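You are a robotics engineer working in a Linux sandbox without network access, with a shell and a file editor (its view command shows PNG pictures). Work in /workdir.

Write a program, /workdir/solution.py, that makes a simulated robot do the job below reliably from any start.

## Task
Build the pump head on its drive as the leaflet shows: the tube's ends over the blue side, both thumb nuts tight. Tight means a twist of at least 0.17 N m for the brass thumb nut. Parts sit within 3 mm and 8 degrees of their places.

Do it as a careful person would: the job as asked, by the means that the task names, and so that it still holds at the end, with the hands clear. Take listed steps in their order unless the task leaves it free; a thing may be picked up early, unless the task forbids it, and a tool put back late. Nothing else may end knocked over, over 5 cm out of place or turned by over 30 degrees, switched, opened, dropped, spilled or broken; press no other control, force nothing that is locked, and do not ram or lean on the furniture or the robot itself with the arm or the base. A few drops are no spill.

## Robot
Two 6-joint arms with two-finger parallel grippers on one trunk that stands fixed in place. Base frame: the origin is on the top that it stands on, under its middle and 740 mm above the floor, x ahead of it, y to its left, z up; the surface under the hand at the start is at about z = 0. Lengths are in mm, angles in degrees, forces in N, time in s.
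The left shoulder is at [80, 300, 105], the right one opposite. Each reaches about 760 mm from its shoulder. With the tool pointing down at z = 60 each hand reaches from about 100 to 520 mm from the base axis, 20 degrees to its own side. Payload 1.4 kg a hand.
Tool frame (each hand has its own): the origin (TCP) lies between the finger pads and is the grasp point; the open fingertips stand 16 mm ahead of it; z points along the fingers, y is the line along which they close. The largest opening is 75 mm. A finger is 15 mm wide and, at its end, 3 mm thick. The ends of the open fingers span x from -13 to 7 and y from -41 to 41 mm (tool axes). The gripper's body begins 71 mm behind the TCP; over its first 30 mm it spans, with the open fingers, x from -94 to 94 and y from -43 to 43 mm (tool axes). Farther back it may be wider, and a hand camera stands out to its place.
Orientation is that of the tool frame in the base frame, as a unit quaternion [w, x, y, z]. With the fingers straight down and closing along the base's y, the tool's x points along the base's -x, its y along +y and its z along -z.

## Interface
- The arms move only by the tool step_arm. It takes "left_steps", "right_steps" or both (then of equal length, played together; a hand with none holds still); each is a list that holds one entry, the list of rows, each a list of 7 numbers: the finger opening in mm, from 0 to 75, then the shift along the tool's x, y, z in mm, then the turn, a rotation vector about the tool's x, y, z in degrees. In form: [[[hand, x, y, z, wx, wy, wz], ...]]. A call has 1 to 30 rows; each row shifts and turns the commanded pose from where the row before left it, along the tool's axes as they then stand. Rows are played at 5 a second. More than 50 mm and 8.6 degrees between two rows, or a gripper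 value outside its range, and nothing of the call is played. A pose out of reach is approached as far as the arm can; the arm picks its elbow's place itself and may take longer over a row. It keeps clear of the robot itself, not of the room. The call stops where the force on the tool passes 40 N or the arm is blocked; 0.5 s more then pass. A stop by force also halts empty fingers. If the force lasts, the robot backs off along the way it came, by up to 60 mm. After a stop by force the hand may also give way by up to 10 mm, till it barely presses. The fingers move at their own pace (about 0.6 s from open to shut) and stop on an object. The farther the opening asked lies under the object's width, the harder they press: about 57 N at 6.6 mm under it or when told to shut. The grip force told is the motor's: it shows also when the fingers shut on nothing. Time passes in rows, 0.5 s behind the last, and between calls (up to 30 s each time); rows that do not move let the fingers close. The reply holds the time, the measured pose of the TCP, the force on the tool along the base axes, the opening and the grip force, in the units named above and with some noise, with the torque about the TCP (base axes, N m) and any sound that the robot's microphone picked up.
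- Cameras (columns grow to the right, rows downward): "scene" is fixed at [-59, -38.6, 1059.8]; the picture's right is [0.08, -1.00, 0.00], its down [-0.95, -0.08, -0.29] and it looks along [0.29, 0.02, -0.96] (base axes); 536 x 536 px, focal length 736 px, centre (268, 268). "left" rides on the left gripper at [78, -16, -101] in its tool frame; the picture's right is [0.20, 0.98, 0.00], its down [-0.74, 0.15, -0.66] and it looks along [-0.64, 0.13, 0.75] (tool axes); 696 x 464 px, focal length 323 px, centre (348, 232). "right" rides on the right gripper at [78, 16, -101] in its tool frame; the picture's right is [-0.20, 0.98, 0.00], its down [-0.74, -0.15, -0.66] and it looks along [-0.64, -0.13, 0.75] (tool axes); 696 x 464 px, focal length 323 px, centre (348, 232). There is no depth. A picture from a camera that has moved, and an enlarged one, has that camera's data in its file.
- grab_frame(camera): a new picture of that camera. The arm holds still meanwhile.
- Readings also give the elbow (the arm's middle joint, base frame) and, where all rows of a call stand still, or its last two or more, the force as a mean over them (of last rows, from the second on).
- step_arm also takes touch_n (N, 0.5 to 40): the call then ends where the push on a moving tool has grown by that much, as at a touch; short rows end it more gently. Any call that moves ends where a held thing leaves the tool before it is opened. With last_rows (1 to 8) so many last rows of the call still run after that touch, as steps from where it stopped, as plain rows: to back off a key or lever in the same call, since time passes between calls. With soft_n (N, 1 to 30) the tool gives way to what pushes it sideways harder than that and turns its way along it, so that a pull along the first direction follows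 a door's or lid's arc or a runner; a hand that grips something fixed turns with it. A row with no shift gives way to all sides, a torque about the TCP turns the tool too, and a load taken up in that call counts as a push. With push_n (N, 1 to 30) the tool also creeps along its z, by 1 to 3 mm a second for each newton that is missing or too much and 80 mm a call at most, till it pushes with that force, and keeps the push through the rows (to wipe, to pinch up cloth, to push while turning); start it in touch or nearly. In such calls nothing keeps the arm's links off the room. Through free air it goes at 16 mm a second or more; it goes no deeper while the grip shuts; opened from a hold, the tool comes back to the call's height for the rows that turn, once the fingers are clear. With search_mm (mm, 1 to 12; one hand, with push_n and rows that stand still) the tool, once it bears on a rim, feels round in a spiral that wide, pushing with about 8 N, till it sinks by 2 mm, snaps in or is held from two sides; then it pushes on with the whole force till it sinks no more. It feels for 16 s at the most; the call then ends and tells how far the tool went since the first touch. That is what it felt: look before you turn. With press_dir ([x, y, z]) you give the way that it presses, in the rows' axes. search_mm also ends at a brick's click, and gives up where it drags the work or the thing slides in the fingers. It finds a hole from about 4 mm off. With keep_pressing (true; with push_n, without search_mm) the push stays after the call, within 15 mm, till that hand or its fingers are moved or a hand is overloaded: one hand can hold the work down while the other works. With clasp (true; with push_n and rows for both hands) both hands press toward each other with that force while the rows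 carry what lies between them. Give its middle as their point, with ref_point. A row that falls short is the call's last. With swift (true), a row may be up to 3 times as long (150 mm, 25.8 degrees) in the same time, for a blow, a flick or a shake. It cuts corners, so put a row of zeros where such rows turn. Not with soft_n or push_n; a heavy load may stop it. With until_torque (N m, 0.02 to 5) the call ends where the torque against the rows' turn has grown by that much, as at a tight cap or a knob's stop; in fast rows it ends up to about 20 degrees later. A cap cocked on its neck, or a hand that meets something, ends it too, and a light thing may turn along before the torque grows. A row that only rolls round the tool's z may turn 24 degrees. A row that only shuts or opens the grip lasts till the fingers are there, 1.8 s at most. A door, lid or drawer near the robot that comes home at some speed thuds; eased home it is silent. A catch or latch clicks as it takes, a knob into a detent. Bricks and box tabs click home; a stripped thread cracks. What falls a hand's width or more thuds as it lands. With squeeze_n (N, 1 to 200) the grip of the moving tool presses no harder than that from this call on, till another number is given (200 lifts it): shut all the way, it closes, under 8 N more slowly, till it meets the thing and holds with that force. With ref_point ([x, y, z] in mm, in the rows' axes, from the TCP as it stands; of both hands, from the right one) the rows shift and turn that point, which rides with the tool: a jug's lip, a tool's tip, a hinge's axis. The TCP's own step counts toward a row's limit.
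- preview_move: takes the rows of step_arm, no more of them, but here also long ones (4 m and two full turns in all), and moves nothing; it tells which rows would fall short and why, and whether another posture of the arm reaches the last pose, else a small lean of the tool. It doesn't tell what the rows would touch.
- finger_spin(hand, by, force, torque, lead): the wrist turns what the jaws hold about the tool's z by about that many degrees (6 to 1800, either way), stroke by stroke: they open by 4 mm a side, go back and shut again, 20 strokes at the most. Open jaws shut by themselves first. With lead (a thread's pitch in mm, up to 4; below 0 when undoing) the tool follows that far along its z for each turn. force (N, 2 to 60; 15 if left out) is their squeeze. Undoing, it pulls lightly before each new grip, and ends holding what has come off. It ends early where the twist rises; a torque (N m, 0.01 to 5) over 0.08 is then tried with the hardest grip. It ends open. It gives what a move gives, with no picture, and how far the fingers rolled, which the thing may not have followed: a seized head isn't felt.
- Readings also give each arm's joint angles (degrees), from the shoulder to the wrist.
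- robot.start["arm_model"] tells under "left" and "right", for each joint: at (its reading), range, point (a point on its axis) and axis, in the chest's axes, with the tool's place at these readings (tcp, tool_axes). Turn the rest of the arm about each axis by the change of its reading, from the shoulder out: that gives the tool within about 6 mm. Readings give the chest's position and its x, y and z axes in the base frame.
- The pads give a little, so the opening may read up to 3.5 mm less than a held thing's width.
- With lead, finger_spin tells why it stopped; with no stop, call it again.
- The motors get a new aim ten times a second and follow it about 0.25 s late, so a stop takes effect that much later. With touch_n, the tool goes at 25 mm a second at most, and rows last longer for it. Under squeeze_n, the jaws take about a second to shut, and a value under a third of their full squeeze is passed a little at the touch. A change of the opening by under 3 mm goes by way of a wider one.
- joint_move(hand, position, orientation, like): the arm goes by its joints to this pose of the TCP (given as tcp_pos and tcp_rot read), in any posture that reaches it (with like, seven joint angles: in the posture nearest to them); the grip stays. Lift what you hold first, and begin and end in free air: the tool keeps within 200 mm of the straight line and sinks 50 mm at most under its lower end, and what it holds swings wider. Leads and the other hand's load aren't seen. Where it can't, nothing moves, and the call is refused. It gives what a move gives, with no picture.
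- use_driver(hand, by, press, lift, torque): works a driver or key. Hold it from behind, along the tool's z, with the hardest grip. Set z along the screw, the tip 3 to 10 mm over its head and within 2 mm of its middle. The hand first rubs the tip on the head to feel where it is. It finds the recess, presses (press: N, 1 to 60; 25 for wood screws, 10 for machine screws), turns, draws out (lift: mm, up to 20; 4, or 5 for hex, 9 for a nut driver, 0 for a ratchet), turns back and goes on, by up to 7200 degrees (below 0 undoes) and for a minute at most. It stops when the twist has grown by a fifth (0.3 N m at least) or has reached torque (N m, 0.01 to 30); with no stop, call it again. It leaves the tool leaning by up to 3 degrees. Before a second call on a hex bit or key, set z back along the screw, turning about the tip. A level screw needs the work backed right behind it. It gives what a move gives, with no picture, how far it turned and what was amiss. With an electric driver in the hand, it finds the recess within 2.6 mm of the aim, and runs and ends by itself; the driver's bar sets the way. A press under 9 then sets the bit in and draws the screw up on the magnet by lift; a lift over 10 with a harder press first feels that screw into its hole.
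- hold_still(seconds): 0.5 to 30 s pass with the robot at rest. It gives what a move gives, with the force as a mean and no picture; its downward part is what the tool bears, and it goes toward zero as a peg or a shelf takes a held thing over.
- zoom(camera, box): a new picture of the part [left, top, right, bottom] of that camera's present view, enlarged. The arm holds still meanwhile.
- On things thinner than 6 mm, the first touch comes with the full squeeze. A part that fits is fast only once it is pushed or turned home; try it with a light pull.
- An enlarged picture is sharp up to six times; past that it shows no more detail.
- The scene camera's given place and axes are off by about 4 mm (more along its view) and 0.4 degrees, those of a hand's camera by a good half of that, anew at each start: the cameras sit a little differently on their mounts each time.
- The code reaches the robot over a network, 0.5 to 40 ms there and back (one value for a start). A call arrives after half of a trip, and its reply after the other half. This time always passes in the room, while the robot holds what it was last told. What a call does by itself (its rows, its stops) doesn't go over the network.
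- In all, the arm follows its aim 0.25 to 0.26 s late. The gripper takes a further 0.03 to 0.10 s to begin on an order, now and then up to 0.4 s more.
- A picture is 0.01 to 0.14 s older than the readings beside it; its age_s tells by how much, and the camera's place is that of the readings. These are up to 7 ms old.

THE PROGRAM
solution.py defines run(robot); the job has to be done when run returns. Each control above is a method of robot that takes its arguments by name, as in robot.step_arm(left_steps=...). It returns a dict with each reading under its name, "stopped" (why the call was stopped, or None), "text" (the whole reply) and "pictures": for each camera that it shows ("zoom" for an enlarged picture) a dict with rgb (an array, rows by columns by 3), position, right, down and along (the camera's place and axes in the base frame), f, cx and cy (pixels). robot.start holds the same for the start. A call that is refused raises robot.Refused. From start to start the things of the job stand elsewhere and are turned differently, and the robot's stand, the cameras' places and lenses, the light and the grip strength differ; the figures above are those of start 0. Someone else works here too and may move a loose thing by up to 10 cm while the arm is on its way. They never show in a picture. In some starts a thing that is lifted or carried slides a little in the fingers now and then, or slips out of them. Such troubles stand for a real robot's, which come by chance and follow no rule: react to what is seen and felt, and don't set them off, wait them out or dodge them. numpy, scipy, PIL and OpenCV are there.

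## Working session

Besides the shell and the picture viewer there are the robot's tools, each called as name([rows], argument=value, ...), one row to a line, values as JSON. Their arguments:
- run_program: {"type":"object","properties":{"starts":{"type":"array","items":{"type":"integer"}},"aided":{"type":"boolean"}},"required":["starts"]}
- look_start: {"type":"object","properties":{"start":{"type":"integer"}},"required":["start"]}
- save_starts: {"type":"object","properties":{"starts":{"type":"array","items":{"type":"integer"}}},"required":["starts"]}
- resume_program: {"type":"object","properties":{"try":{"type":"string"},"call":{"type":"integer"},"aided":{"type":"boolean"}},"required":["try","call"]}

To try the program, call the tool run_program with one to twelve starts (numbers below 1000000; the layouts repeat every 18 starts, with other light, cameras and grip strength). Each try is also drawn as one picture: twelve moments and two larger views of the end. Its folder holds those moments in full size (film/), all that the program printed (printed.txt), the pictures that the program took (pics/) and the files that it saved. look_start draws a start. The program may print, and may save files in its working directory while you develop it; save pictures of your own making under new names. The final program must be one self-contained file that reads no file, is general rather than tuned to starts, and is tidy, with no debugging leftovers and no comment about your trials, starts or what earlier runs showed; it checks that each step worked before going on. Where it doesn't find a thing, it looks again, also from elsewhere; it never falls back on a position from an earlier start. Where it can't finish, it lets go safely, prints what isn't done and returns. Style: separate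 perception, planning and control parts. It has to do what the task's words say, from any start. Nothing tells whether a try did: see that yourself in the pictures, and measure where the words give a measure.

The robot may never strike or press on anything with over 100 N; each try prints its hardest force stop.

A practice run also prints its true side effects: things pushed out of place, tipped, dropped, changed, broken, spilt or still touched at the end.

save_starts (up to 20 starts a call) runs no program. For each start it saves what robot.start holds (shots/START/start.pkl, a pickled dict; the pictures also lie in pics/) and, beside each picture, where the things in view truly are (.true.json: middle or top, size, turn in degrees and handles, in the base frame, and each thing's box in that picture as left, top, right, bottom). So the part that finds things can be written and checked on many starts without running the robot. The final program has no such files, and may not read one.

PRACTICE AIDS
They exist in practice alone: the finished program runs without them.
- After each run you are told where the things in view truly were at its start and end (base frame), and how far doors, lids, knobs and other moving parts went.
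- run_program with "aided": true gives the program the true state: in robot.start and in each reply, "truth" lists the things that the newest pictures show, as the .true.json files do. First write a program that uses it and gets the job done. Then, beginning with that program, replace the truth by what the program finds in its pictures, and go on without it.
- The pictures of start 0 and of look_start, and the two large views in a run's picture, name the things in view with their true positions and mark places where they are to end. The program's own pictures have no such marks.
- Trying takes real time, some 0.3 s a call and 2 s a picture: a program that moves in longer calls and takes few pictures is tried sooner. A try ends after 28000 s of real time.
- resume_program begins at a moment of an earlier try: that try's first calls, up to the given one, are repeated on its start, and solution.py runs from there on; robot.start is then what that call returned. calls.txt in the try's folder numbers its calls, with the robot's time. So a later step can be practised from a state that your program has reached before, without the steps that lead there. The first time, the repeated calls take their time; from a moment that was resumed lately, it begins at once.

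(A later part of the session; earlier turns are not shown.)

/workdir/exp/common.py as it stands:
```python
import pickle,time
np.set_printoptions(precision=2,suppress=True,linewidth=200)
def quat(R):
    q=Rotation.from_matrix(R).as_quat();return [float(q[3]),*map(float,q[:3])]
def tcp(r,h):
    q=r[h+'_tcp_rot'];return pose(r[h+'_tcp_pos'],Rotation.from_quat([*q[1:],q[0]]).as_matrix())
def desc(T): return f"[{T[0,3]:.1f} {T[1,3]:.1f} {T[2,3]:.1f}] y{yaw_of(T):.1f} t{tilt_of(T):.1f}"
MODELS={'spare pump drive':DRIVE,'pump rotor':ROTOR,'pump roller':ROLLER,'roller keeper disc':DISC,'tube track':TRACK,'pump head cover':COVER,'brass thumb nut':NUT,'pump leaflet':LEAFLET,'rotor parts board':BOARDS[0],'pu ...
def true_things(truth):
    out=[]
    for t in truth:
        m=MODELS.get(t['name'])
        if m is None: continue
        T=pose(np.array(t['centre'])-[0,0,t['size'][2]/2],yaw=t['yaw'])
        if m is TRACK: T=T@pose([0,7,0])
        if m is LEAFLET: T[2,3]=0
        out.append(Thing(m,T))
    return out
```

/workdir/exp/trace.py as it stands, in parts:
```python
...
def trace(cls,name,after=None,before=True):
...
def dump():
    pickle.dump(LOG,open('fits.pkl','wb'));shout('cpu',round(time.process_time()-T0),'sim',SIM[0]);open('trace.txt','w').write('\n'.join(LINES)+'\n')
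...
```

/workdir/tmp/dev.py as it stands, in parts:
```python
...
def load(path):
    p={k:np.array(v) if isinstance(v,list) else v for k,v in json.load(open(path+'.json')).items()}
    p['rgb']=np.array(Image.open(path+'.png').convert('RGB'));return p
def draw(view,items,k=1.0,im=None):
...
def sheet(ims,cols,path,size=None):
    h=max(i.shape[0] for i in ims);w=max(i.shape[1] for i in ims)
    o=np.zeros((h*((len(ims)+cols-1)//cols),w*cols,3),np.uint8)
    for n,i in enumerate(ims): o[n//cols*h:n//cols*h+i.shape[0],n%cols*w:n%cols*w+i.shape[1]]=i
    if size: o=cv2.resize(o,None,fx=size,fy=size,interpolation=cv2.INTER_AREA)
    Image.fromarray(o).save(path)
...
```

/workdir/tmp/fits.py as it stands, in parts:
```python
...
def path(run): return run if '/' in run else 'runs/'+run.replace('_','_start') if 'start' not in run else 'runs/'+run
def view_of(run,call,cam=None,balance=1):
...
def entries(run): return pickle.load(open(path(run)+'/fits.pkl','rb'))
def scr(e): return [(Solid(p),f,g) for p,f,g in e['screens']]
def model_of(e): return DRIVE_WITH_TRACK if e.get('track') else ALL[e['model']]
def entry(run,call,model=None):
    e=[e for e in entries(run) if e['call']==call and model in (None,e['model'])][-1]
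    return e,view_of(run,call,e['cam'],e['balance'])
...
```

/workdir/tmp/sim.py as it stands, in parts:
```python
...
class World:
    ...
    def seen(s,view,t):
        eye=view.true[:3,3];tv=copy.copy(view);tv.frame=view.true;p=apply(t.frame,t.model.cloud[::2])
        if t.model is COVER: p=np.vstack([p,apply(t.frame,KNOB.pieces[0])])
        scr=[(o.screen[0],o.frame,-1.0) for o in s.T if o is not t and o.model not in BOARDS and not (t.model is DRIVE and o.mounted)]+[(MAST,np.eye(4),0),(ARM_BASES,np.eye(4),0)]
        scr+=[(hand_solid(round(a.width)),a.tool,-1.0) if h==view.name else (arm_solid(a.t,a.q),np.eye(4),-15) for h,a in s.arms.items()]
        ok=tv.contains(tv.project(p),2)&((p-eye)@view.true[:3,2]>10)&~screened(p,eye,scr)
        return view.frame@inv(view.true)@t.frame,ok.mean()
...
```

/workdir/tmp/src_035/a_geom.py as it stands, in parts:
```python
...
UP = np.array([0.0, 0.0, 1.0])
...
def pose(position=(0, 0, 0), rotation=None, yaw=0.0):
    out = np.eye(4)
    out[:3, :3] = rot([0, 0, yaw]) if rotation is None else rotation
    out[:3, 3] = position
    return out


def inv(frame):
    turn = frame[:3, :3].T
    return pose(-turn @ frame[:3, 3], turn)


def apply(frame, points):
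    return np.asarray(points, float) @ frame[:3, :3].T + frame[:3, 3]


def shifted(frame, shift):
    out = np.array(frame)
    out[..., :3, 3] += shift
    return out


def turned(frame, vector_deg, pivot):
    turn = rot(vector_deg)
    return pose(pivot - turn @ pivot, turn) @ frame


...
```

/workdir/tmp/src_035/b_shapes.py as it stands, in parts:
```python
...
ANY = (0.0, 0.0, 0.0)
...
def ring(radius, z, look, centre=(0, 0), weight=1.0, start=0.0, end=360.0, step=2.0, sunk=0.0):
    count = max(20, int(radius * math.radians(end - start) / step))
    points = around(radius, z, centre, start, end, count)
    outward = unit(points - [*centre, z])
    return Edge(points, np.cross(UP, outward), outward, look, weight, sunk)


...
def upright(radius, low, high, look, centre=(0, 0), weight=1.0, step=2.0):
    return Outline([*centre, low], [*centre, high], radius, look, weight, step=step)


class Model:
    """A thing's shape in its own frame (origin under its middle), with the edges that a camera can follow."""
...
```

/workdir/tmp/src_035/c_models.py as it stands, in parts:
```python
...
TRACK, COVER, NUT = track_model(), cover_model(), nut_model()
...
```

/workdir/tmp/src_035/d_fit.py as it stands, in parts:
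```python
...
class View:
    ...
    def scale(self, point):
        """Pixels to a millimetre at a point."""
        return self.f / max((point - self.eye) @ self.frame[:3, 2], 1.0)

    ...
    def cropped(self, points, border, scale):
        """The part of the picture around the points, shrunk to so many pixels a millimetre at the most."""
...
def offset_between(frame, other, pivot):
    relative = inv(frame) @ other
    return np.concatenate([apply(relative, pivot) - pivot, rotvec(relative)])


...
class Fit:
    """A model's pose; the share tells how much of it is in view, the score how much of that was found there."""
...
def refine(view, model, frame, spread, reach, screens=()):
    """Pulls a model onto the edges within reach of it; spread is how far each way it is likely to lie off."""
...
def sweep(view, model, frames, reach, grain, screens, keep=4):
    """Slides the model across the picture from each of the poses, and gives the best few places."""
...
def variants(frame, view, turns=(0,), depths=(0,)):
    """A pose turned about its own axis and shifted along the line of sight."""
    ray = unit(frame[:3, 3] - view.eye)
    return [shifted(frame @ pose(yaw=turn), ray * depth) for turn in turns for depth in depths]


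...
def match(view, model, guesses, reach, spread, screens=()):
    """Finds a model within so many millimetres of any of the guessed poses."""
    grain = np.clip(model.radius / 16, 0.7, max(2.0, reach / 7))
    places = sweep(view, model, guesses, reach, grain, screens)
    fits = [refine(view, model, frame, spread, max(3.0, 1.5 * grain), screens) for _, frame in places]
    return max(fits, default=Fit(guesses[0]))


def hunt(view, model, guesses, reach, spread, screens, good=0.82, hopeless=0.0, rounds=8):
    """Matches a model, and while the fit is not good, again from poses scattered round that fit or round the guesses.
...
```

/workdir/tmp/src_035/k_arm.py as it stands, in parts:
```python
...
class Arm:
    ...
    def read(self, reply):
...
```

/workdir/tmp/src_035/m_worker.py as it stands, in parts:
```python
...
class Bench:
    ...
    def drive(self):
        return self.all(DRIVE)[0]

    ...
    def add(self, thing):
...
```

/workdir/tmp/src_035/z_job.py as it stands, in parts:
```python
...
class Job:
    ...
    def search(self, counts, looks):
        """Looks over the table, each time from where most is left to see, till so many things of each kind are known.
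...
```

```bash
cd /workdir; awk '$1>=214 && $1<=244' runs/035_start74/trace.txt | grep -E "travel|plan ->|pick|put_down|stopped|slide|see_loose" | cut -c1-220; sed -n 227,231p runs/035_start74/calls.txt; ls runs/035_start74/film; grep -h "scan from" runs/035_start74/trace.txt | head -3 | cut -c1-900
```

```text
 215   278s   r pick (track[2.8 -118.5 2.1] y-71.3 t2.4 spot[125.0 75.0 0.0] y0.0 t0.0)
 216   282s     r travel -> q [ 97. -22. 133.  62.  93.  26.] at [  38. -130.   83.]
 218   282s     r see_loose -> track[-1.3 -107.0 2.9] y-71.7 t0.4
 219   283s     r slide -> miss [-0.03  1.34  2.25] F [-0.1, 1.6, 0.6] T [-0.04, 0.03, 0.0]
 224   290s     r slide -> miss [-0.8  -0.15  0.1 ] F [-0.2, 0.7, 0.0] T [0.01, 0.01, 0.0]
 226   292s     r slide -> miss [ 1.29 -4.78 -7.68] F [0.2, -1.2, -2.0] T [-0.01, -0.03, -0.04]
 227   292s   r put_down ((spot[125.0 75.0 0.0] y0.0 t0.0))
 228   295s     !! stopped step_arm stopped in row 7 (right hand): the arm was blocked (forearm on something outside); the commanded pose is now the measured one
 228   295s     SETBACK in travel the right arm was stopped on its way: stopped in row 7 (right hand): the arm was blocked (forearm on something outside); the commanded pose is now the measured one
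 232   298s   r put_down ((spot[440.0 -360.0 0.0] y0.0 t0.0 spot[125.0 75.0 0.0] y0.0 t0.0 spot[230.0 -360.0 0.0] y0.0 t0.0))
 233   304s     r travel -> q [-13.  18.  94.  52.  90.  -3.] at [ 426. -400.   68.]
 234   305s     r slide -> miss [-4.18 -3.12 -0.92] F [0.6, -0.1, 0.2] T [-0.04, 0.06, 0.0]
 235   307s     r slide -> miss [-4.61 -4.35  0.4 ] F [-0.7, -0.9, -0.1] T [-0.03, 0.03, 0.0]
 238   311s       r slide -> miss [ -4.75   0.54 -10.64] F [-2.4, 0.9, -1.5] T [-0.02, -0.01, -0.01]
 239   313s     r travel -> q [ -9. -28. 100.  82.  89.  -1.] at [ 243. -336.  235.]
 242   313s    plan -> (right track[440.0 -360.0 0.0] y-150.0 t0.0 spot[95.0 -90.0 0.0] y0.0 t0.0) cpu 63
 243   319s     r travel -> q [53. 38. 41. 82. 89. 76.] at [315. 111. 185.]
227 292.2 s zoom
228 295.4 s step_arm
229 296.4 s step_arm
230 297.3 s step_arm
231 298.2 s step_arm
00_0s.png
01_76s.png
02_137s.png
03_220s.png
04_285s.png
05_410s.png
06_516s.png
07_638s.png
08_788s.png
09_834s.png
10_1027s.png
11_1218s.png
  12     3s     scan from [ -67.   99. 1065.] cpu 23 ((leaflet[584.9 131.7 12.5] y-87.8 t0.1 drive[354.2 146.2 4.7] y154.7 t0.2 housing board[298.5 -130.1 5.1] y-83.7 t0.4 track[2.8 -118.5 2.1] y-71.3 t2.4 disc[335.7 321.5 2.9] y9.7 t3.5 nut[351.4 -228.7 -0.1] y-2.9 t1.2 nut[334.4 -286.1 0.1] y1.6 t1.3 roller[410.2 268.4 0.5] y-0.0 t0.2 roller[185.0 190.8 -0.2] y0.0 t0.6 roller[429.0 315.6 0.3] y0.0 t0.5 cover[291.6 -3.8 8.2] y1.8 t5.1) (rotor[332.9 316.9 3.3] y8.0 t11.3))
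  19    31s     scan from [386. 244. 263.] cpu 6 ((rotor board[274.5 346.6 -46.7] y-178.2 t1.2) (rotor[324.2 313.9 14.4] y10.6 t6.3))
  25    43s     scan from [164. 194. 262.] cpu 3 (() ())
```

```bash
cd /workdir; cat tmp/dev.py | head -50; cat > tmp/b1.py <<'E'
# benchmark of the first look at the drive.  usage: b1.py variant [n]
import sys,time
exec(open('/workdir/tmp/fits.py').read().split("if __name__")[0])
import os
CACHE='/workdir/tmp/meet.pkl'
if not os.path.exists(CACHE):
    cases=[]
    for run in sorted(glob.glob('/workdir/runs/03[05]_start*')):
        lines=open(run+'/trace.txt').read().split('\n');L=entries(run);seen=set()
        for i,l in enumerate(lines):
            if 'meet_drive' in l:
                h=[m for m in lines[i:i+6] if 'hunt drive' in m]
                if not h: continue
                call=int(h[0].split()[0]);e=[e for e in L if e['call']==call and e['model']=='drive'][-1]
                key=(tuple(np.round(e['cam'][:3,3]/15)),len(e['screens']),e.get('track'))
                if key in seen: continue
                seen.add(key)
                v=view_of(run,call,e['cam'],e['balance']);m=model_of(e);best=Fit(e['frame'],e['score'])
                if best.score<0.8:
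                    best=max(best,hunt(v,m,variants(e['guess'],v,(-6,-3,0,3,6),(-14,-7,0,7,14)),40,[10,10,10,5,5,5],scr(e),2,rounds=12))
                    print(run,call,e['score'],best.score,offset_between(e['guess'],best.frame,UP*58).round(1))
                if best.score>0.74: cases.append((run,call,e,best.frame,best.score))
    pickle.dump(cases,open(CACHE,'wb'))
cases=pickle.load(open(CACHE,'rb'))
print(len(cases),'cases')
E
export OMP_NUM_THREADS=1 OPENBLAS_NUM_THREADS=1; time python3 tmp/b1.py
```

```text
import glob,json,time,sys
for f in sorted(glob.glob('/workdir/src/*.py')): exec(compile(open(f).read(),f,'exec'))
exec(open('/workdir/exp/common.py').read())
from PIL import Image
def load(path):
    p={k:np.array(v) if isinstance(v,list) else v for k,v in json.load(open(path+'.json')).items()}
    p['rgb']=np.array(Image.open(path+'.png').convert('RGB'));return p
def draw(view,items,k=1.0,im=None):
    if im is None: im=cv2.resize(np.clip(view.rgb,0,255).astype(np.uint8),None,fx=k,fy=k,interpolation=cv2.INTER_CUBIC)
    for model,frame,*scr in items:
        s=Samples(view,model,frame,scr[0] if scr else ())
        if not len(s.points): continue
        off,clear=find_edges(view,s,3.0)
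        nz=max(0.12*view.scale(frame[:3,3]),0.8)*1.5
        for p,o,c in zip(s.pixels,off,clear):
            col=(0,255,0) if c>0.5 and abs(o)<nz else (255,0,255)
            cv2.circle(im,(int((p[0]*k-.5)*16),int((p[1]*k-.5)*16)),14,col,-1,cv2.LINE_AA,4)
    return im
def sheet(ims,cols,path,size=None):
    h=max(i.shape[0] for i in ims);w=max(i.shape[1] for i in ims)
    o=np.zeros((h*((len(ims)+cols-1)//cols),w*cols,3),np.uint8)
    for n,i in enumerate(ims): o[n//cols*h:n//cols*h+i.shape[0],n%cols*w:n%cols*w+i.shape[1]]=i
    if size: o=cv2.resize(o,None,fx=size,fy=size,interpolation=cv2.INTER_AREA)
    Image.fromarray(o).save(path)
def desc(T): return f"{np.round(T[:3,3],2)} yaw {yaw_of(T):.1f} tilt {tilt_of(T):.2f}"
/workdir/runs/030_start56 197 0.7619740399919627 0.763217078062125 [ 5.8 -1.3  5.4 -1.1 -0.4  0.8]
/workdir/runs/030_start56 433 0.6376728223141221 0.6376728223141221 [ 5.1 -2.1  3.4 -1.1 -0.8  1.1]
/workdir/runs/030_start60 206 0.4736184382611529 0.891438973814525 [  5.7 -13.3  13.9  -4.3  -3.8  -6.1]
/workdir/runs/035_start77 60 0.7387913593053741 0.9266734931766836 [-16.3   9.5  -1.8   2.5   1.3   0.4]
72 cases
real	0m22.602s
user	0m22.223s
sys	0m0.064s
```

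```bash
cd /workdir; cat >> tmp/b1.py <<'E'
SP=[10,10,10,5,5,5]
def base(v,m,g,s):
    return hunt(v,m,variants(g,v,(-4,0,4),(-14,-7,0,7,14)),40,SP,s,0.82)
def firm(v,m,g,s):
    return hunt(v,m,variants(g,v,(-4,0,4),(-14,-7,0,7,14)),40,SP,s,0.97)
def one(v,m,g,s):
    return match(v,m,variants(g,v,(-4,0,4),(-14,-7,0,7,14)),40,SP,s)
if os.path.exists('/workdir/tmp/b1x.py'): exec(open('/workdir/tmp/b1x.py').read())
if len(sys.argv)>1:
    f=globals()[sys.argv[1]];n=int(sys.argv[2]) if len(sys.argv)>2 else 2
    R=np.random.default_rng(1);out=[];t=time.process_time()
    for run,call,e,T,sc in cases:
        v=view_of(run,call,e['cam'],e['balance']);m=model_of(e)
        for k in range(n+1):
            if k==0: g=e['guess']
            else:
                pivot=e['cam'][:3,3]+e['cam'][:3,2]*60
                g=shifted(turned(T,R.normal(size=3)*[2.6,2.6,3.2],pivot),R.normal(size=3)*[10,10,6])
            s=[(so,fr if i==0 else g@inv(e['guess'])@fr,gr) for i,(so,fr,gr) in enumerate(scr(e))]
            fit=f(v,m,g,s);d=offset_between(T,fit.frame,UP*58)
            bad=np.linalg.norm(d[:3])>5 or np.linalg.norm(d[3:])>2
            out.append((bad,fit.score,sc))
            if bad: print(run[-11:],call,k,f'{fit.score:.2f}/{sc:.2f}',d.round(1),'start',offset_between(T,g,UP*58).round(0))
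    o=np.array(out);print(sys.argv[1],'n',len(o),'bad',o[:,0].sum(),'bad accepted',((o[:,0]>0)&(o[:,1]>0.66)).sum(),'cpu each %.2f'%((time.process_time()-t)/len(o)))
E
export OMP_NUM_THREADS=1 OPENBLAS_NUM_THREADS=1; (python3 tmp/b1.py base 3 > tmp/o1.txt &  python3 tmp/b1.py one 3 > tmp/o2.txt; wait); cat tmp/o1.txt; tail -1 tmp/o2.txt
```

```text
72 cases
030_start60 206 0 0.47/0.89 [-25.   21.8  32.2   7.8   1.4  -1.4] start [ -8.  14. -12.   4.   4.   6.]
030_start60 206 1 0.73/0.89 [ -1.3 -12.3 -16.5  -3.1   0.2  -0.1] start [-42.  18.  -3.   1.  -0.  -8.]
035_start77 60 0 0.74/0.93 [ 29.7 -18.3 -27.   -5.8   7.7  -5.7] start [ 16. -10.   3.  -2.  -1.  -0.]
base n 288 bad 3.0 bad accepted 2 cpu each 0.45
one n 288 bad 38.0 bad accepted 19 cpu each 0.33
```

```bash
cd /workdir; cat > tmp/b1x.py <<'E'
def keep10(v,m,g,s):
    grain=np.clip(m.radius/16,0.7,max(2.0,40/7))
    places=sweep(v,m,variants(g,v,(-4,0,4),(-14,-7,0,7,14)),40,grain,s,10)
    return max(refine(v,m,f,SP,max(3.0,1.5*grain),s) for _,f in places)
def fine(v,m,g,s):
    grain=3.0
    places=sweep(v,m,variants(g,v,(-4,0,4),(-14,-7,0,7,14)),40,grain,s,4)
    return max(refine(v,m,f,SP,6.0,s) for _,f in places)
def twice(v,m,g,s):
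    fit=one(v,m,g,s)
    return max(fit,match(v,m,variants(fit.frame,v,(-3,0,3),(-10,0,10)),20,SP,s))
def stiff(v,m,g,s):
    return match(v,m,variants(g,v,(-4,0,4),(-14,-7,0,7,14)),40,[10,10,6,2,2,3],s)
E
export OMP_NUM_THREADS=1 OPENBLAS_NUM_THREADS=1; (python3 tmp/b1.py firm 3 > tmp/o1.txt &  python3 tmp/b1.py keep10 3 > tmp/o2.txt; wait;python3 tmp/b1.py fine 3 > tmp/o3.txt &  python3 tmp/b1.py stiff 3 > tmp/o4.txt; wait); cat tmp/o1.txt; tail -qn1 tmp/o[234].txt; head -20 tmp/o2.txt
```

```text
Still running in the background as job /tmp/bash_jobs.1000/ded49bab81e1 (pid 10485).
```

```bash
cd /workdir; cat /tmp/bash_jobs.1000/ded49bab81e1/stdout; python3 - <<'E'
import re,glob,numpy as np
v=[]
for f in glob.glob('runs/03[05]_start*/trace.txt'):
    for l in open(f):
        m=re.search(r'slide -> miss \[([^\]]*)\]',l)
        if m:
            a=np.array(m.group(1).split(),float);v.append((np.hypot(*a[:2]),a[2],f[5:16],l[:5]))
v.sort(reverse=True);print(len(v));print([(round(a,1),round(b,1),c,d) for a,b,c,d in v[:12]])
v.sort(key=lambda x:-x[1]);print([(round(a,1),round(b,1),c,d) for a,b,c,d in v[:8]])
E
grep -h "refine rotor" runs/03[05]_start*/trace.txt | grep -o "s0\.[0-9]* v[01]\.[0-9]" | sort | head -30 | tr '\n' ' '
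```

```text
72 cases
030_start60 206 0 0.47/0.89 [-25.   21.8  32.2   7.8   1.4  -1.4] start [ -8.  14. -12.   4.   4.   6.]
035_start77 60 0 0.74/0.93 [ 29.7 -18.3 -27.   -5.8   7.7  -5.7] start [ 16. -10.   3.  -2.  -1.  -0.]
035_start85 209 0 0.86/0.85 [-3.2 -1.7 -3.4 -0.4  0.6 -0.3] start [ -4.  38. -10.   4.  -1.   2.]
firm n 288 bad 3.0 bad accepted 2 cpu each 1.77
keep10 n 288 bad 13.0 bad accepted 7 cpu each 0.60
fine n 288 bad 12.0 bad accepted 8 cpu each 0.40
stiff n 288 bad 39.0 bad accepted 18 cpu each 0.40
72 cases
030_start56 197 0 0.16/0.76 [-9.4 -7.6 45.3  2.7  4.1 -3.5] start [-6.  1. -5.  1.  0. -1.]
030_start56 197 2 0.17/0.76 [-10.2  -9.   44.4   2.9   4.2  -3.7] start [-15.   8.   5.   0.   0.  -5.]
030_start57 535 1 0.47/0.85 [-7.3  2.2 -8.3  0.1  0.2  0. ] start [-7. 33. -5. -0.  1. -3.]
030_start57 575 1 0.46/0.83 [ 3.5  1.2 -3.6  1.7  0.5  0.1] start [ 3. 34.  6.  3.  1.  6.]
030_start60 206 0 0.41/0.89 [-26.   22.4  32.    7.1   0.6  -0.6] start [ -8.  14. -12.   4.   4.   6.]
030_start64 44 3 0.47/0.93 [-10.3  -5.4   9.4  -4.4  -5.2  -2.2] start [  9. -25.   4.  -3.  -2.  -4.]
030_start69 193 0 0.73/0.94 [-5.3 -0.1 -2.6  0.1 -2.6  0.1] start [-22.  17.   4.  -1.   4.   0.]
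035_start72 205 2 0.72/0.95 [ 7.7 -2.8 -6.2 -1.3  2.  -1.1] start [-3. -6.  7. -7.  4. -3.]
035_start77 155 1 0.78/0.84 [-0.4  4.4  5.4 -0.   0.2 -0.2] start [-5. 13. -7.  2.  4.  1.]
035_start85 28 0 0.67/0.94 [-5.2  0.4 -3.2  0.4 -2.8 -0.3] start [-3. 19. -1.  0. -1. -1.]
035_start85 203 3 0.75/0.85 [ 4.  -0.6 -1.9  1.   5.  -1. ] start [-17. -24.  12.  -0.   8.   1.]
035_start85 209 0 0.76/0.85 [ 1.2 -1.  -1.4  0.6  2.  -1.1] start [ -4.  38. -10.   4.  -1.   2.]
035_start85 209 3 0.75/0.85 [ 4.3  0.7  1.7  0.6  1.7 -0.9] start [13.  9.  5.  1.  1.  1.]
keep10 n 288 bad 13.0 bad accepted 7 cpu each 0.60
1434
[(np.float64(36.7), np.float64(20.8), '035_start77', '  77 '), (np.float64(11.2), np.float64(-43.3), '030_start66', ' 550 '), (np.float64(8.0), np.float64(14.4), '035_start77', ' 186 '), (np.float64(7.9), np.float64(-2.3), '035_start85', ' 248 '), (np.float64(7.7), np.float64(-5.7), '035_start89', ' 414 '), (np.float64(7.3), np.float64(-11.0), '030_start66', ' 557 '), (np.float64(6.6), np.float64(5.4), '035_start89', ' 341 '), (np.float64(6.6), np.float64(-0.2), '035_start82', ' 492 '), (np.float64(6.4), np.float64(-3.0), '030_start66', ' 530 '), (np.float64(6.3), np.float64(-0.4), '035_start86', ' 303 '), (np.float64(6.3), np.float64(0.4), '035_start74', ' 235 '), (np.float64(6.3), np.float64(-17.8), '035_start83', ' 454 ')]
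[(np.float64(1.1), np.float64(21.6), '030_start56', ' 335 '), (np.float64(36.7), np.float64(20.8), '035_start77', '  77 '), (np.float64(1.9), np.float64(15.6), '030_start56', ' 327 '), (np.float64(0.3), np.float64(15.6), '030_start66', ' 328 '), (np.float64(1.7), np.float64(15.0), '030_start69', ' 337 '), (np.float64(1.0), np.float64(14.5), '030_start66', ' 310 '), (np.float64(1.0), np.float64(14.5), '030_start66', ' 319 '), (np.float64(1.1), np.float64(14.4), '030_start56', ' 307 ')]
s0.09 v0.8 s0.11 v0.1 s0.14 v0.8 s0.14 v0.8 s0.14 v0.9 s0.14 v1.0 s0.15 v0.8 s0.15 v0.9 s0.17 v0.8 s0.19 v0.4 s0.19 v0.8 s0.19 v1.0 s0.20 v0.4 s0.20 v0.9 s0.20 v0.9 s0.21 v0.7 s0.22 v0.1 s0.24 v0.6 s0.24 v1.0 s0.27 v0.1 s0.30 v0.8 s0.31 v0.1 s0.31 v0.3 s0.34 v0.4 s0.34 v0.5 s0.34 v0.6 s0.34 v0.7 s0.35 v0.1 s0.35 v0.7 s0.36 v0.4 
```

```bash
cd /workdir; export OMP_NUM_THREADS=1 OPENBLAS_NUM_THREADS=1; cat > tmp/b2.py <<'E'
import sys;sys.argv=sys.argv[:1]
exec(open('/workdir/tmp/b1.py').read())
for run,call,e,T,sc in cases:
    if (run[-2:],call) not in (('77',60),('60',206),('56',197)): continue
    v=view_of(run,call,e['cam'],e['balance']);m=model_of(e);g=e['guess'];s=scr(e)
    print(run,call,'radius',m.radius,'scale',v.scale(T[:3,3]))
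    for grain in (5.7,3,2):
        print('grain',grain)
        for val,f in sweep(v,m,variants(g,v,(-4,0,4),(-14,-7,0,7,14)),40,grain,s,4):
            print('  %.2f'%val,offset_between(T,f,UP*58).round(0),[round(refine(v,m,f,SP,r,s).score,2) for r in (4.5,6,8.5)])
E
python3 tmp/b2.py
```

```text
72 cases
/workdir/runs/030_start56 197 radius 95.34411360959837 scale 1.644174464309291
grain 5.7
  0.32 [-13. -10.  44.   1.   0.  -5.] [np.float64(0.15), np.float64(0.15), np.float64(0.16)]
  0.32 [-10. -21.  35.   1.   0.  -5.] [np.float64(0.1), np.float64(0.13), np.float64(0.14)]
  0.32 [ -9. -17.  39.   1.   0.  -5.] [np.float64(0.13), np.float64(0.14), np.float64(0.12)]
  0.31 [ -9. -17.  39.   1.   0.  -1.] [np.float64(0.14), np.float64(0.12), np.float64(0.14)]
grain 3
  0.42 [-1. -2. -2.  1.  0. -1.] [np.float64(0.76), np.float64(0.76), np.float64(0.76)]
  0.41 [ 0.  2.  3.  1.  0. -1.] [np.float64(0.76), np.float64(0.76), np.float64(0.76)]
  0.40 [ 0. -8. -5.  1.  0. -1.] [np.float64(0.63), np.float64(0.76), np.float64(0.76)]
  0.38 [ 0. -8. -5.  1.  0. -5.] [np.float64(0.76), np.float64(0.76), np.float64(0.76)]
grain 2
  0.48 [-1. -2. -1.  1.  0. -1.] [np.float64(0.76), np.float64(0.75), np.float64(0.76)]
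  0.47 [ 0.  2.  3.  1.  0. -1.] [np.float64(0.76), np.float64(0.76), np.float64(0.76)]
  0.42 [-0. -7. -7.  1.  0. -1.] [np.float64(0.76), np.float64(0.76), np.float64(0.76)]
  0.42 [ 1. -3. -1.  1.  0. -5.] [np.float64(0.76), np.float64(0.76), np.float64(0.75)]
/workdir/runs/030_start60 206 radius 95.34411360959837 scale 1.500728823767914
grain 5.7
  0.36 [-33.  11.  16.   4.   4.   2.] [np.float64(0.34), np.float64(0.33), np.float64(0.38)]
  0.36 [-24.  14.  18.   4.   4.   2.] [np.float64(0.37), np.float64(0.37), np.float64(0.38)]
  0.36 [-31.  14.  22.   4.   4.   6.] [np.float64(0.17), np.float64(0.39), np.float64(0.41)]
  0.36 [-33.  11.  16.   4.   4.   6.] [np.float64(0.18), np.float64(0.19), np.float64(0.33)]
grain 3
  0.39 [-29.   9.  15.   4.   4.   2.] [np.float64(0.42), np.float64(0.38), np.float64(0.39)]
  0.38 [1. 4. 2. 4. 4. 2.] [np.float64(0.89), np.float64(0.89), np.float64(0.89)]
  0.38 [-26.  14.  19.   4.   4.   2.] [np.float64(0.42), np.float64(0.43), np.float64(0.43)]
  0.37 [-32.   5.  12.   4.   4.   2.] [np.float64(0.39), np.float64(0.37), np.float64(0.38)]
grain 2
  0.36 [-0.  6.  1.  4.  4.  2.] [np.float64(0.89), np.float64(0.89), np.float64(0.89)]
  0.36 [-1.  1. -4.  4.  4.  2.] [np.float64(0.89), np.float64(0.89), np.float64(0.89)]
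  0.35 [1. 8. 8. 4. 4. 2.] [np.float64(0.89), np.float64(0.89), np.float64(0.89)]
  0.34 [-31.  10.  16.   4.   4.   2.] [np.float64(0.36), np.float64(0.39), np.float64(0.38)]
/workdir/runs/035_start77 60 radius 95.34411360959837 scale 1.5949649644076567
grain 5.7
  0.42 [ 19. -13. -14.  -2.  -1.  -4.] [np.float64(0.7), np.float64(0.71), np.float64(0.7)]
  0.42 [22. -6. -8. -2. -1. -4.] [np.float64(0.5), np.float64(0.47), np.float64(0.48)]
  0.40 [22. -6. -8. -2. -1. -0.] [np.float64(0.5), np.float64(0.52), np.float64(0.47)]
  0.40 [-2. -2.  0. -2. -1. -0.] [np.float64(0.93), np.float64(0.92), np.float64(0.93)]
grain 3
  0.51 [-1. -1. -0. -2. -1. -0.] [np.float64(0.93), np.float64(0.92), np.float64(0.93)]
  0.49 [ 5. -3. -4. -2. -1. -0.] [np.float64(0.75), np.float64(0.92), np.float64(0.92)]
  0.48 [ 8. -7. -8. -2. -1. -0.] [np.float64(0.72), np.float64(0.72), np.float64(0.72)]
  0.47 [ 16. -13. -17.  -2.  -1.  -0.] [np.float64(0.68), np.float64(0.68), np.float64(0.69)]
grain 2
  0.54 [ 0. -0. -0. -2. -1. -0.] [np.float64(0.92), np.float64(0.93), np.float64(0.93)]
  0.51 [ 3. -4. -5. -2. -1. -0.] [np.float64(0.92), np.float64(0.92), np.float64(0.92)]
  0.50 [ 8. -7. -8. -2. -1. -0.] [np.float64(0.72), np.float64(0.72), np.float64(0.72)]
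  0.50 [ 15. -14. -16.  -2.  -1.  -0.] [np.float64(0.69), np.float64(0.68), np.float64(0.71)]
```

```bash
cd /workdir; export OMP_NUM_THREADS=1 OPENBLAS_NUM_THREADS=1; cat > tmp/b1x.py <<'E'
_m=match
def mk(grain,rr,keep=4):
    def mm(view,model,guesses,reach,spread,screens=()):
        places=sweep(view,model,guesses,reach,grain,screens,keep)
        return max([refine(view,model,f,spread,rr,screens) for _,f in places],default=Fit(guesses[0]))
    return mm
def with_match(mm,f):
    def g(*a):
        globals()['match']=mm
        return f(*a)
    return g
g25=with_match(mk(2.5,3.75),base)
g2=with_match(mk(2.0,3.0),base)
g25o=with_match(mk(2.5,3.75),one)
g2o=with_match(mk(2.0,3.0),one)
g2o6=with_match(mk(2.0,6.0),one)
g25o6=with_match(mk(2.5,6.0),one)
E
(for v in g25 g25o g25o6; do python3 tmp/b1.py $v 2; done > tmp/o1.txt &  for v in g2 g2o g2o6; do python3 tmp/b1.py $v 2; done > tmp/o2.txt; wait); grep -h " n " tmp/o[12].txt; head -5 tmp/o1.txt tmp/o2.txt
```

```text
g25 n 216 bad 3.0 bad accepted 3 cpu each 0.53
g25o n 216 bad 24.0 bad accepted 6 cpu each 0.35
g25o6 n 216 bad 13.0 bad accepted 5 cpu each 0.38
g2 n 216 bad 5.0 bad accepted 5 cpu each 0.60
g2o n 216 bad 36.0 bad accepted 12 cpu each 0.37
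g2o6 n 216 bad 16.0 bad accepted 7 cpu each 0.39
==> tmp/o1.txt <==
72 cases
030_start71 60 1 0.76/0.93 [-9.7 -4.8 -8.2 -1.2 -1.6  1. ] start [ 12. -16.   3.  -4.  -2.  -1.]
035_start77 22 2 0.76/0.94 [-7.6 -4.6 -8.2 -0.9 -1.3  0.8] start [ -5.  -7. -18.  -1.  -2.  -2.]
035_start77 200 1 0.80/0.88 [ 5.4  0.2 -0.3 -1.   3.7 -1.2] start [ 17. -21.  -3.   1.   2.  -1.]
g25 n 216 bad 3.0 bad accepted 3 cpu each 0.53

==> tmp/o2.txt <==
72 cases
030_start55 69 1 0.68/0.89 [  0.5  -0.2   1.8  10.5 -12.    0. ] start [21.  4. 17.  3. -8. -1.]
030_start71 60 1 0.77/0.93 [-9.2 -4.4 -7.6 -1.1 -1.6  1.1] start [ 12. -16.   3.  -4.  -2.  -1.]
035_start74 245 0 0.77/0.88 [-11.7  -7.7 -15.5  -0.4  -0.3   0.4] start [-16.  -0.  -2.   0.   0.  -2.]
035_start77 22 2 0.76/0.94 [-7.5 -4.5 -8.1 -0.9 -1.3  0.8] start [ -5.  -7. -18.  -1.  -2.  -2.]
```

```bash
cd /workdir; export OMP_NUM_THREADS=1 OPENBLAS_NUM_THREADS=1; cat >> tmp/b1x.py <<'E'
def both(*a): return max(with_match(_m,base)(*a),g25(*a))
def mm2(view,model,guesses,reach,spread,screens=()):
    return max([refine(view,model,f,spread,r,screens) for grain,r in ((5.7,8.5),(2.5,5)) for _,f in sweep(view,model,guesses,reach,grain,screens,4)],default=Fit(guesses[0]))
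two=with_match(mm2,base)
twoo=with_match(mm2,one)
g35=with_match(mk(3.3,6.0,6),base)
E
(for v in both g35; do python3 tmp/b1.py $v 3; done > tmp/o1.txt &  for v in two twoo; do python3 tmp/b1.py $v 3; done > tmp/o2.txt; wait); cat tmp/o[12].txt
```

```text
72 cases
both n 288 bad 0.0 bad accepted 0 cpu each 1.02
72 cases
035_start77 22 3 0.77/0.94 [-7.6 -4.6 -8.2 -0.9 -1.3  0.8] start [-13. -20.  -0.  -2.  -0.   1.]
035_start85 209 0 0.85/0.85 [-3.3 -1.7 -3.4 -0.4  0.6 -0.3] start [ -4.  38. -10.   4.  -1.   2.]
g35 n 288 bad 2.0 bad accepted 2 cpu each 0.56
72 cases
035_start85 209 3 0.87/0.85 [-3.6 -1.9 -3.9 -0.5  0.7 -0.4] start [13.  9.  5.  1.  1.  1.]
two n 288 bad 1.0 bad accepted 1 cpu each 0.92
72 cases
030_start57 535 1 0.50/0.85 [-5.8  1.5 -4.   1.5 -1.3 -0.3] start [-7. 33. -5. -0.  1. -3.]
030_start57 575 1 0.44/0.83 [ 3.9  1.3 -4.   1.9  0.6  0.1] start [ 3. 34.  6.  3.  1.  6.]
035_start72 205 2 0.72/0.95 [ 7.7 -2.8 -6.2 -1.3  2.  -1.1] start [-3. -6.  7. -7.  4. -3.]
035_start77 22 1 0.74/0.94 [-7.2 -4.1 -7.4 -0.9 -1.5  0.9] start [ 3. -9.  6.  1. -2. -2.]
035_start77 22 3 0.76/0.94 [-7.6 -4.6 -8.1 -0.9 -1.3  0.8] start [-13. -20.  -0.  -2.  -0.   1.]
035_start85 209 3 0.75/0.85 [ 4.3  0.7  1.8  0.6  1.7 -0.9] start [13.  9.  5.  1.  1.  1.]
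twoo n 288 bad 6.0 bad accepted 4 cpu each 0.75
```

```bash
cd /workdir; python3 - <<'E'
import re,glob,numpy as np
rot=[];ent=[];off=[]
for f in sorted(glob.glob('runs/03[05]_start*/trace.txt')):
    if '77' in f: continue
    L=open(f).read().split('\n')
    for i,l in enumerate(L):
        if 'see_work ->' in l:
            m=re.search(r'refine rotor s(\S+) v(\S+)',L[i-1])
            if m: rot.append((float(m.group(1)),float(m.group(2)),f[5:16],l[:5]))
            if ' sink ' in L[i+1] or 'turned' in L[i+1]:
                a=np.array(re.search(r'\[([^\]]*)\]',l).group(1).split(),float);ent.append((round(np.hypot(*a[:2]),1),a[2],f[5:16],l[:5]))
        m=re.search(r'(hunt|refine) drive s(\S+) v(\S+) pic\d+ moved \[([^\]]*)\]',l)
        if m and 'see_drive' in L[i+1] and not any('meet_drive' in x for x in L[i-5:i]):
            a=np.array(m.group(4).split(),float);off.append((round(np.hypot(*a[:2]),1),a[2],m.group(2),f[5:16],l[:5]))
print(len(rot),sorted(rot)[:14]);print(len(ent),sorted(ent)[::-1][:8]);print(len(off),sorted(off)[::-1][:12])
E
grep -E "see_placed -> nut|twist ->.*True" runs/035_start83/trace.txt | tail -12
```

```text
264 [(0.11, 0.1, '035_start82', ' 213 '), (0.22, 0.1, '035_start82', ' 203 '), (0.27, 0.1, '035_start86', ' 283 '), (0.3, 0.8, '030_start64', ' 105 '), (0.31, 0.1, '035_start81', ' 229 '), (0.31, 0.3, '035_start81', ' 223 '), (0.34, 0.4, '035_start76', ' 201 '), (0.34, 0.5, '035_start76', ' 163 '), (0.34, 0.6, '030_start64', ' 181 '), (0.34, 0.7, '035_start82', ' 122 '), (0.35, 0.1, '035_start76', ' 207 '), (0.35, 0.7, '035_start73', ' 147 '), (0.36, 0.4, '030_start57', ' 178 '), (0.37, 0.1, '030_start70', ' 253 ')]
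118 [(np.float64(1.6), np.float64(35.1), '035_start74', ' 301 '), (np.float64(1.4), np.float64(0.6), '035_start76', '  54 '), (np.float64(1.4), np.float64(-0.4), '035_start86', '  81 '), (np.float64(1.3), np.float64(5.5), '030_start56', ' 645 '), (np.float64(1.2), np.float64(12.6), '035_start82', ' 133 '), (np.float64(1.2), np.float64(5.5), '030_start57', ' 311 '), (np.float64(1.2), np.float64(5.2), '035_start86', ' 412 '), (np.float64(1.2), np.float64(2.8), '035_start81', ' 314 ')]
1258 [(np.float64(11.0), np.float64(2.0), '0.82', '030_start69', ' 533 '), (np.float64(10.1), np.float64(-2.0), '0.80', '030_start69', ' 671 '), (np.float64(9.8), np.float64(4.9), '0.91', '030_start61', ' 139 '), (np.float64(9.7), np.float64(1.0), '0.98', '035_start81', ' 260 '), (np.float64(8.5), np.float64(-2.2), '0.74', '030_start69', ' 317 '), (np.float64(8.4), np.float64(-0.4), '0.95', '035_start85', ' 224 '), (np.float64(8.0), np.float64(3.3), '0.97', '030_start69', ' 292 '), (np.float64(7.2), np.float64(-2.6), '0.89', '030_start61', ' 175 '), (np.float64(7.0), np.float64(1.0), '0.95', '035_start73', '  41 '), (np.float64(6.9), np.float64(1.0), '0.82', '035_start82', ' 255 '), (np.float64(6.9), np.float64(-3.2), '0.70', '030_start71', ' 611 '), (np.float64(6.7), np.float64(-1.0), '0.87', '035_start73', ' 441 ')]
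 619  1023s     r see_placed -> nut[53.3 -0.5 96.4] y-102.2 t0.2
 625  1031s     r twist -> 21 rows (200, 0.27) -> True
 627  1031s     r see_placed -> nut[53.5 -0.5 96.9] y-105.4 t0.2
 633  1041s     r twist -> 21 rows (200, 0.27) -> True
 635  1041s     r see_placed -> nut[53.4 -0.5 96.9] y-114.0 t0.3
 641  1048s     r see_placed -> nut[-54.2 -1.0 95.9] y-64.8 t0.3
 647  1056s     r twist -> 21 rows (35, 0.15) -> True
 649  1056s     r see_placed -> nut[-54.1 -1.0 95.9] y-63.2 t0.2
 655  1064s     r twist -> 21 rows (200, 0.27) -> True
 657  1064s     r see_placed -> nut[-54.2 -1.0 96.0] y-65.8 t0.3
 663  1072s     r twist -> 21 rows (200, 0.27) -> True
 665  1072s     r see_placed -> nut[-54.1 -1.0 95.9] y-67.7 t0.3
```

View /workdir/runs/035_start83/film.png

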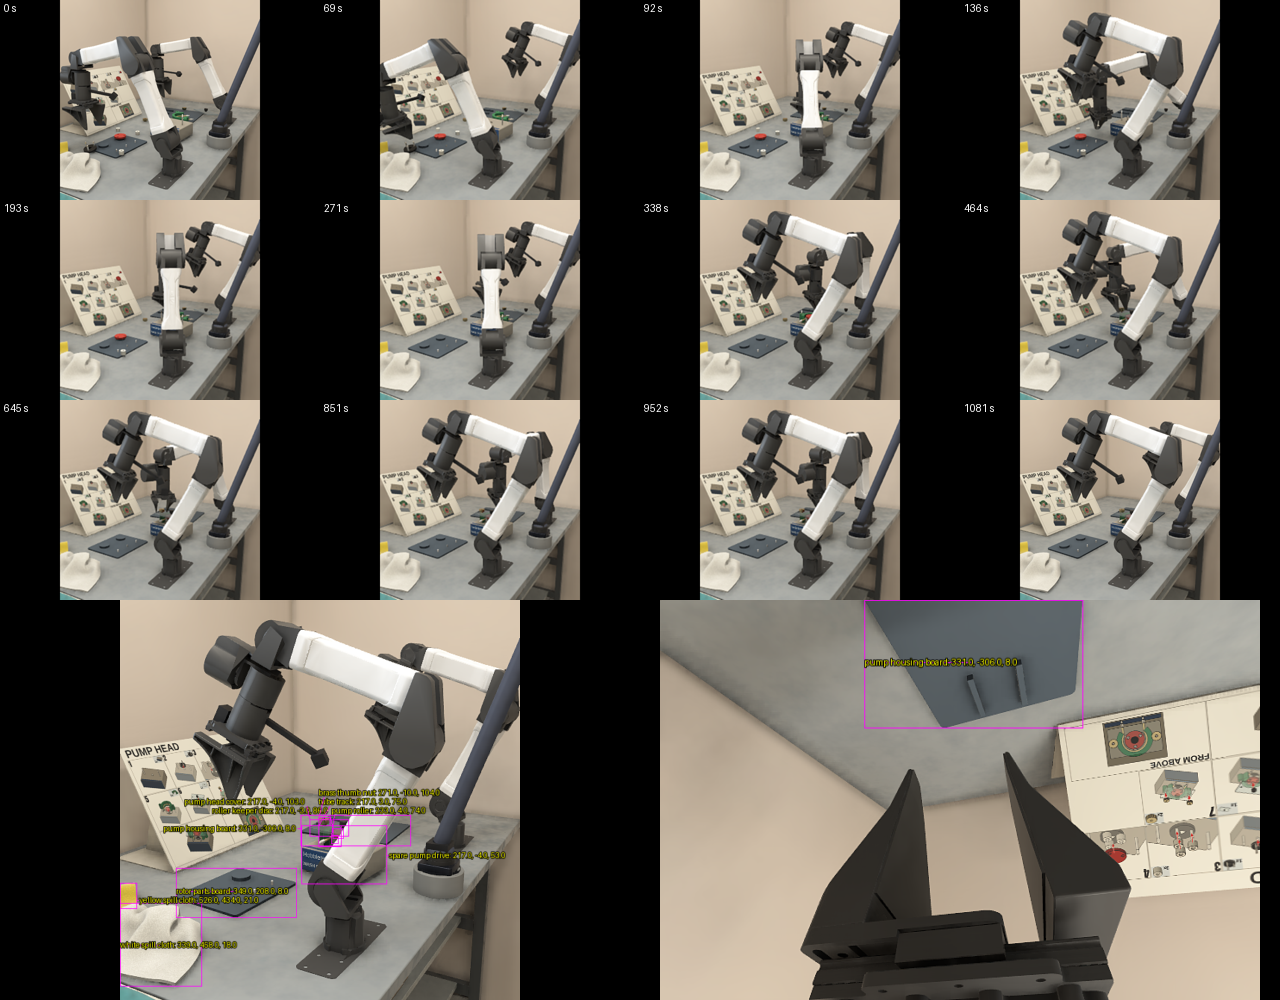

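```bash
cd /workdir; export OMP_NUM_THREADS=1 OPENBLAS_NUM_THREADS=1; cat tmp/ed.py; cat > tmp/b3.py <<'E'
import sys;sys.argv=sys.argv[:1]
exec(open('/workdir/tmp/fits.py').read())
F=Model("nut faces",NUT.solid.pieces,[ring(3.3,15,ANY,step=0.7),ring(4.4,0,ANY,step=0.7),ring(3.3,1.1,ANY,step=0.7,sunk=-1.0),ring(6.5,0,ANY,step=0.7),upright(7,0.5,3.8,ANY,step=0.7)],height=15)
FL=pose([0,0,19],rot([180,0,0]))
ims=[]
for run,call,flip in (('035_81',507,1),('035_81',531,1),('035_81',544,1),('035_81',323,0),('035_81',326,0),('035_81',333,0)):
    try: e,v=entry(run,call,'nut')
    except: ims.append(draw(view_of(run,call),[]));continue
    e=max([x for x in entries(run) if x['call']==call and x['model']=='nut'],key=lambda x:x['score'])
    T=e['frame']@FL if flip else e['frame']
    c=v.cropped(apply(T,NUT.corners),3,100);k=460/max(c.size)
    ims.append(draw(c,[(F,T,scr(e))],k))
sheet(ims,3,'tmp/a.png')
E
python3 tmp/b3.py
```

```text
def sub(p,*pairs):
    p='/workdir/'+p;s=open(p).read()
    for a,b in zip(pairs[::2],pairs[1::2]):
        assert s.count(a)==1,(s.count(a),a)
        s=s.replace(a,b)
    open(p,'w').write(s)
def between(p,a,b,new):
    p='/workdir/'+p;s=open(p).read();i=s.index(a);j=s.index(b,i) if b else len(s)
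    open(p,'w').write(s[:i]+new+s[j:])
```

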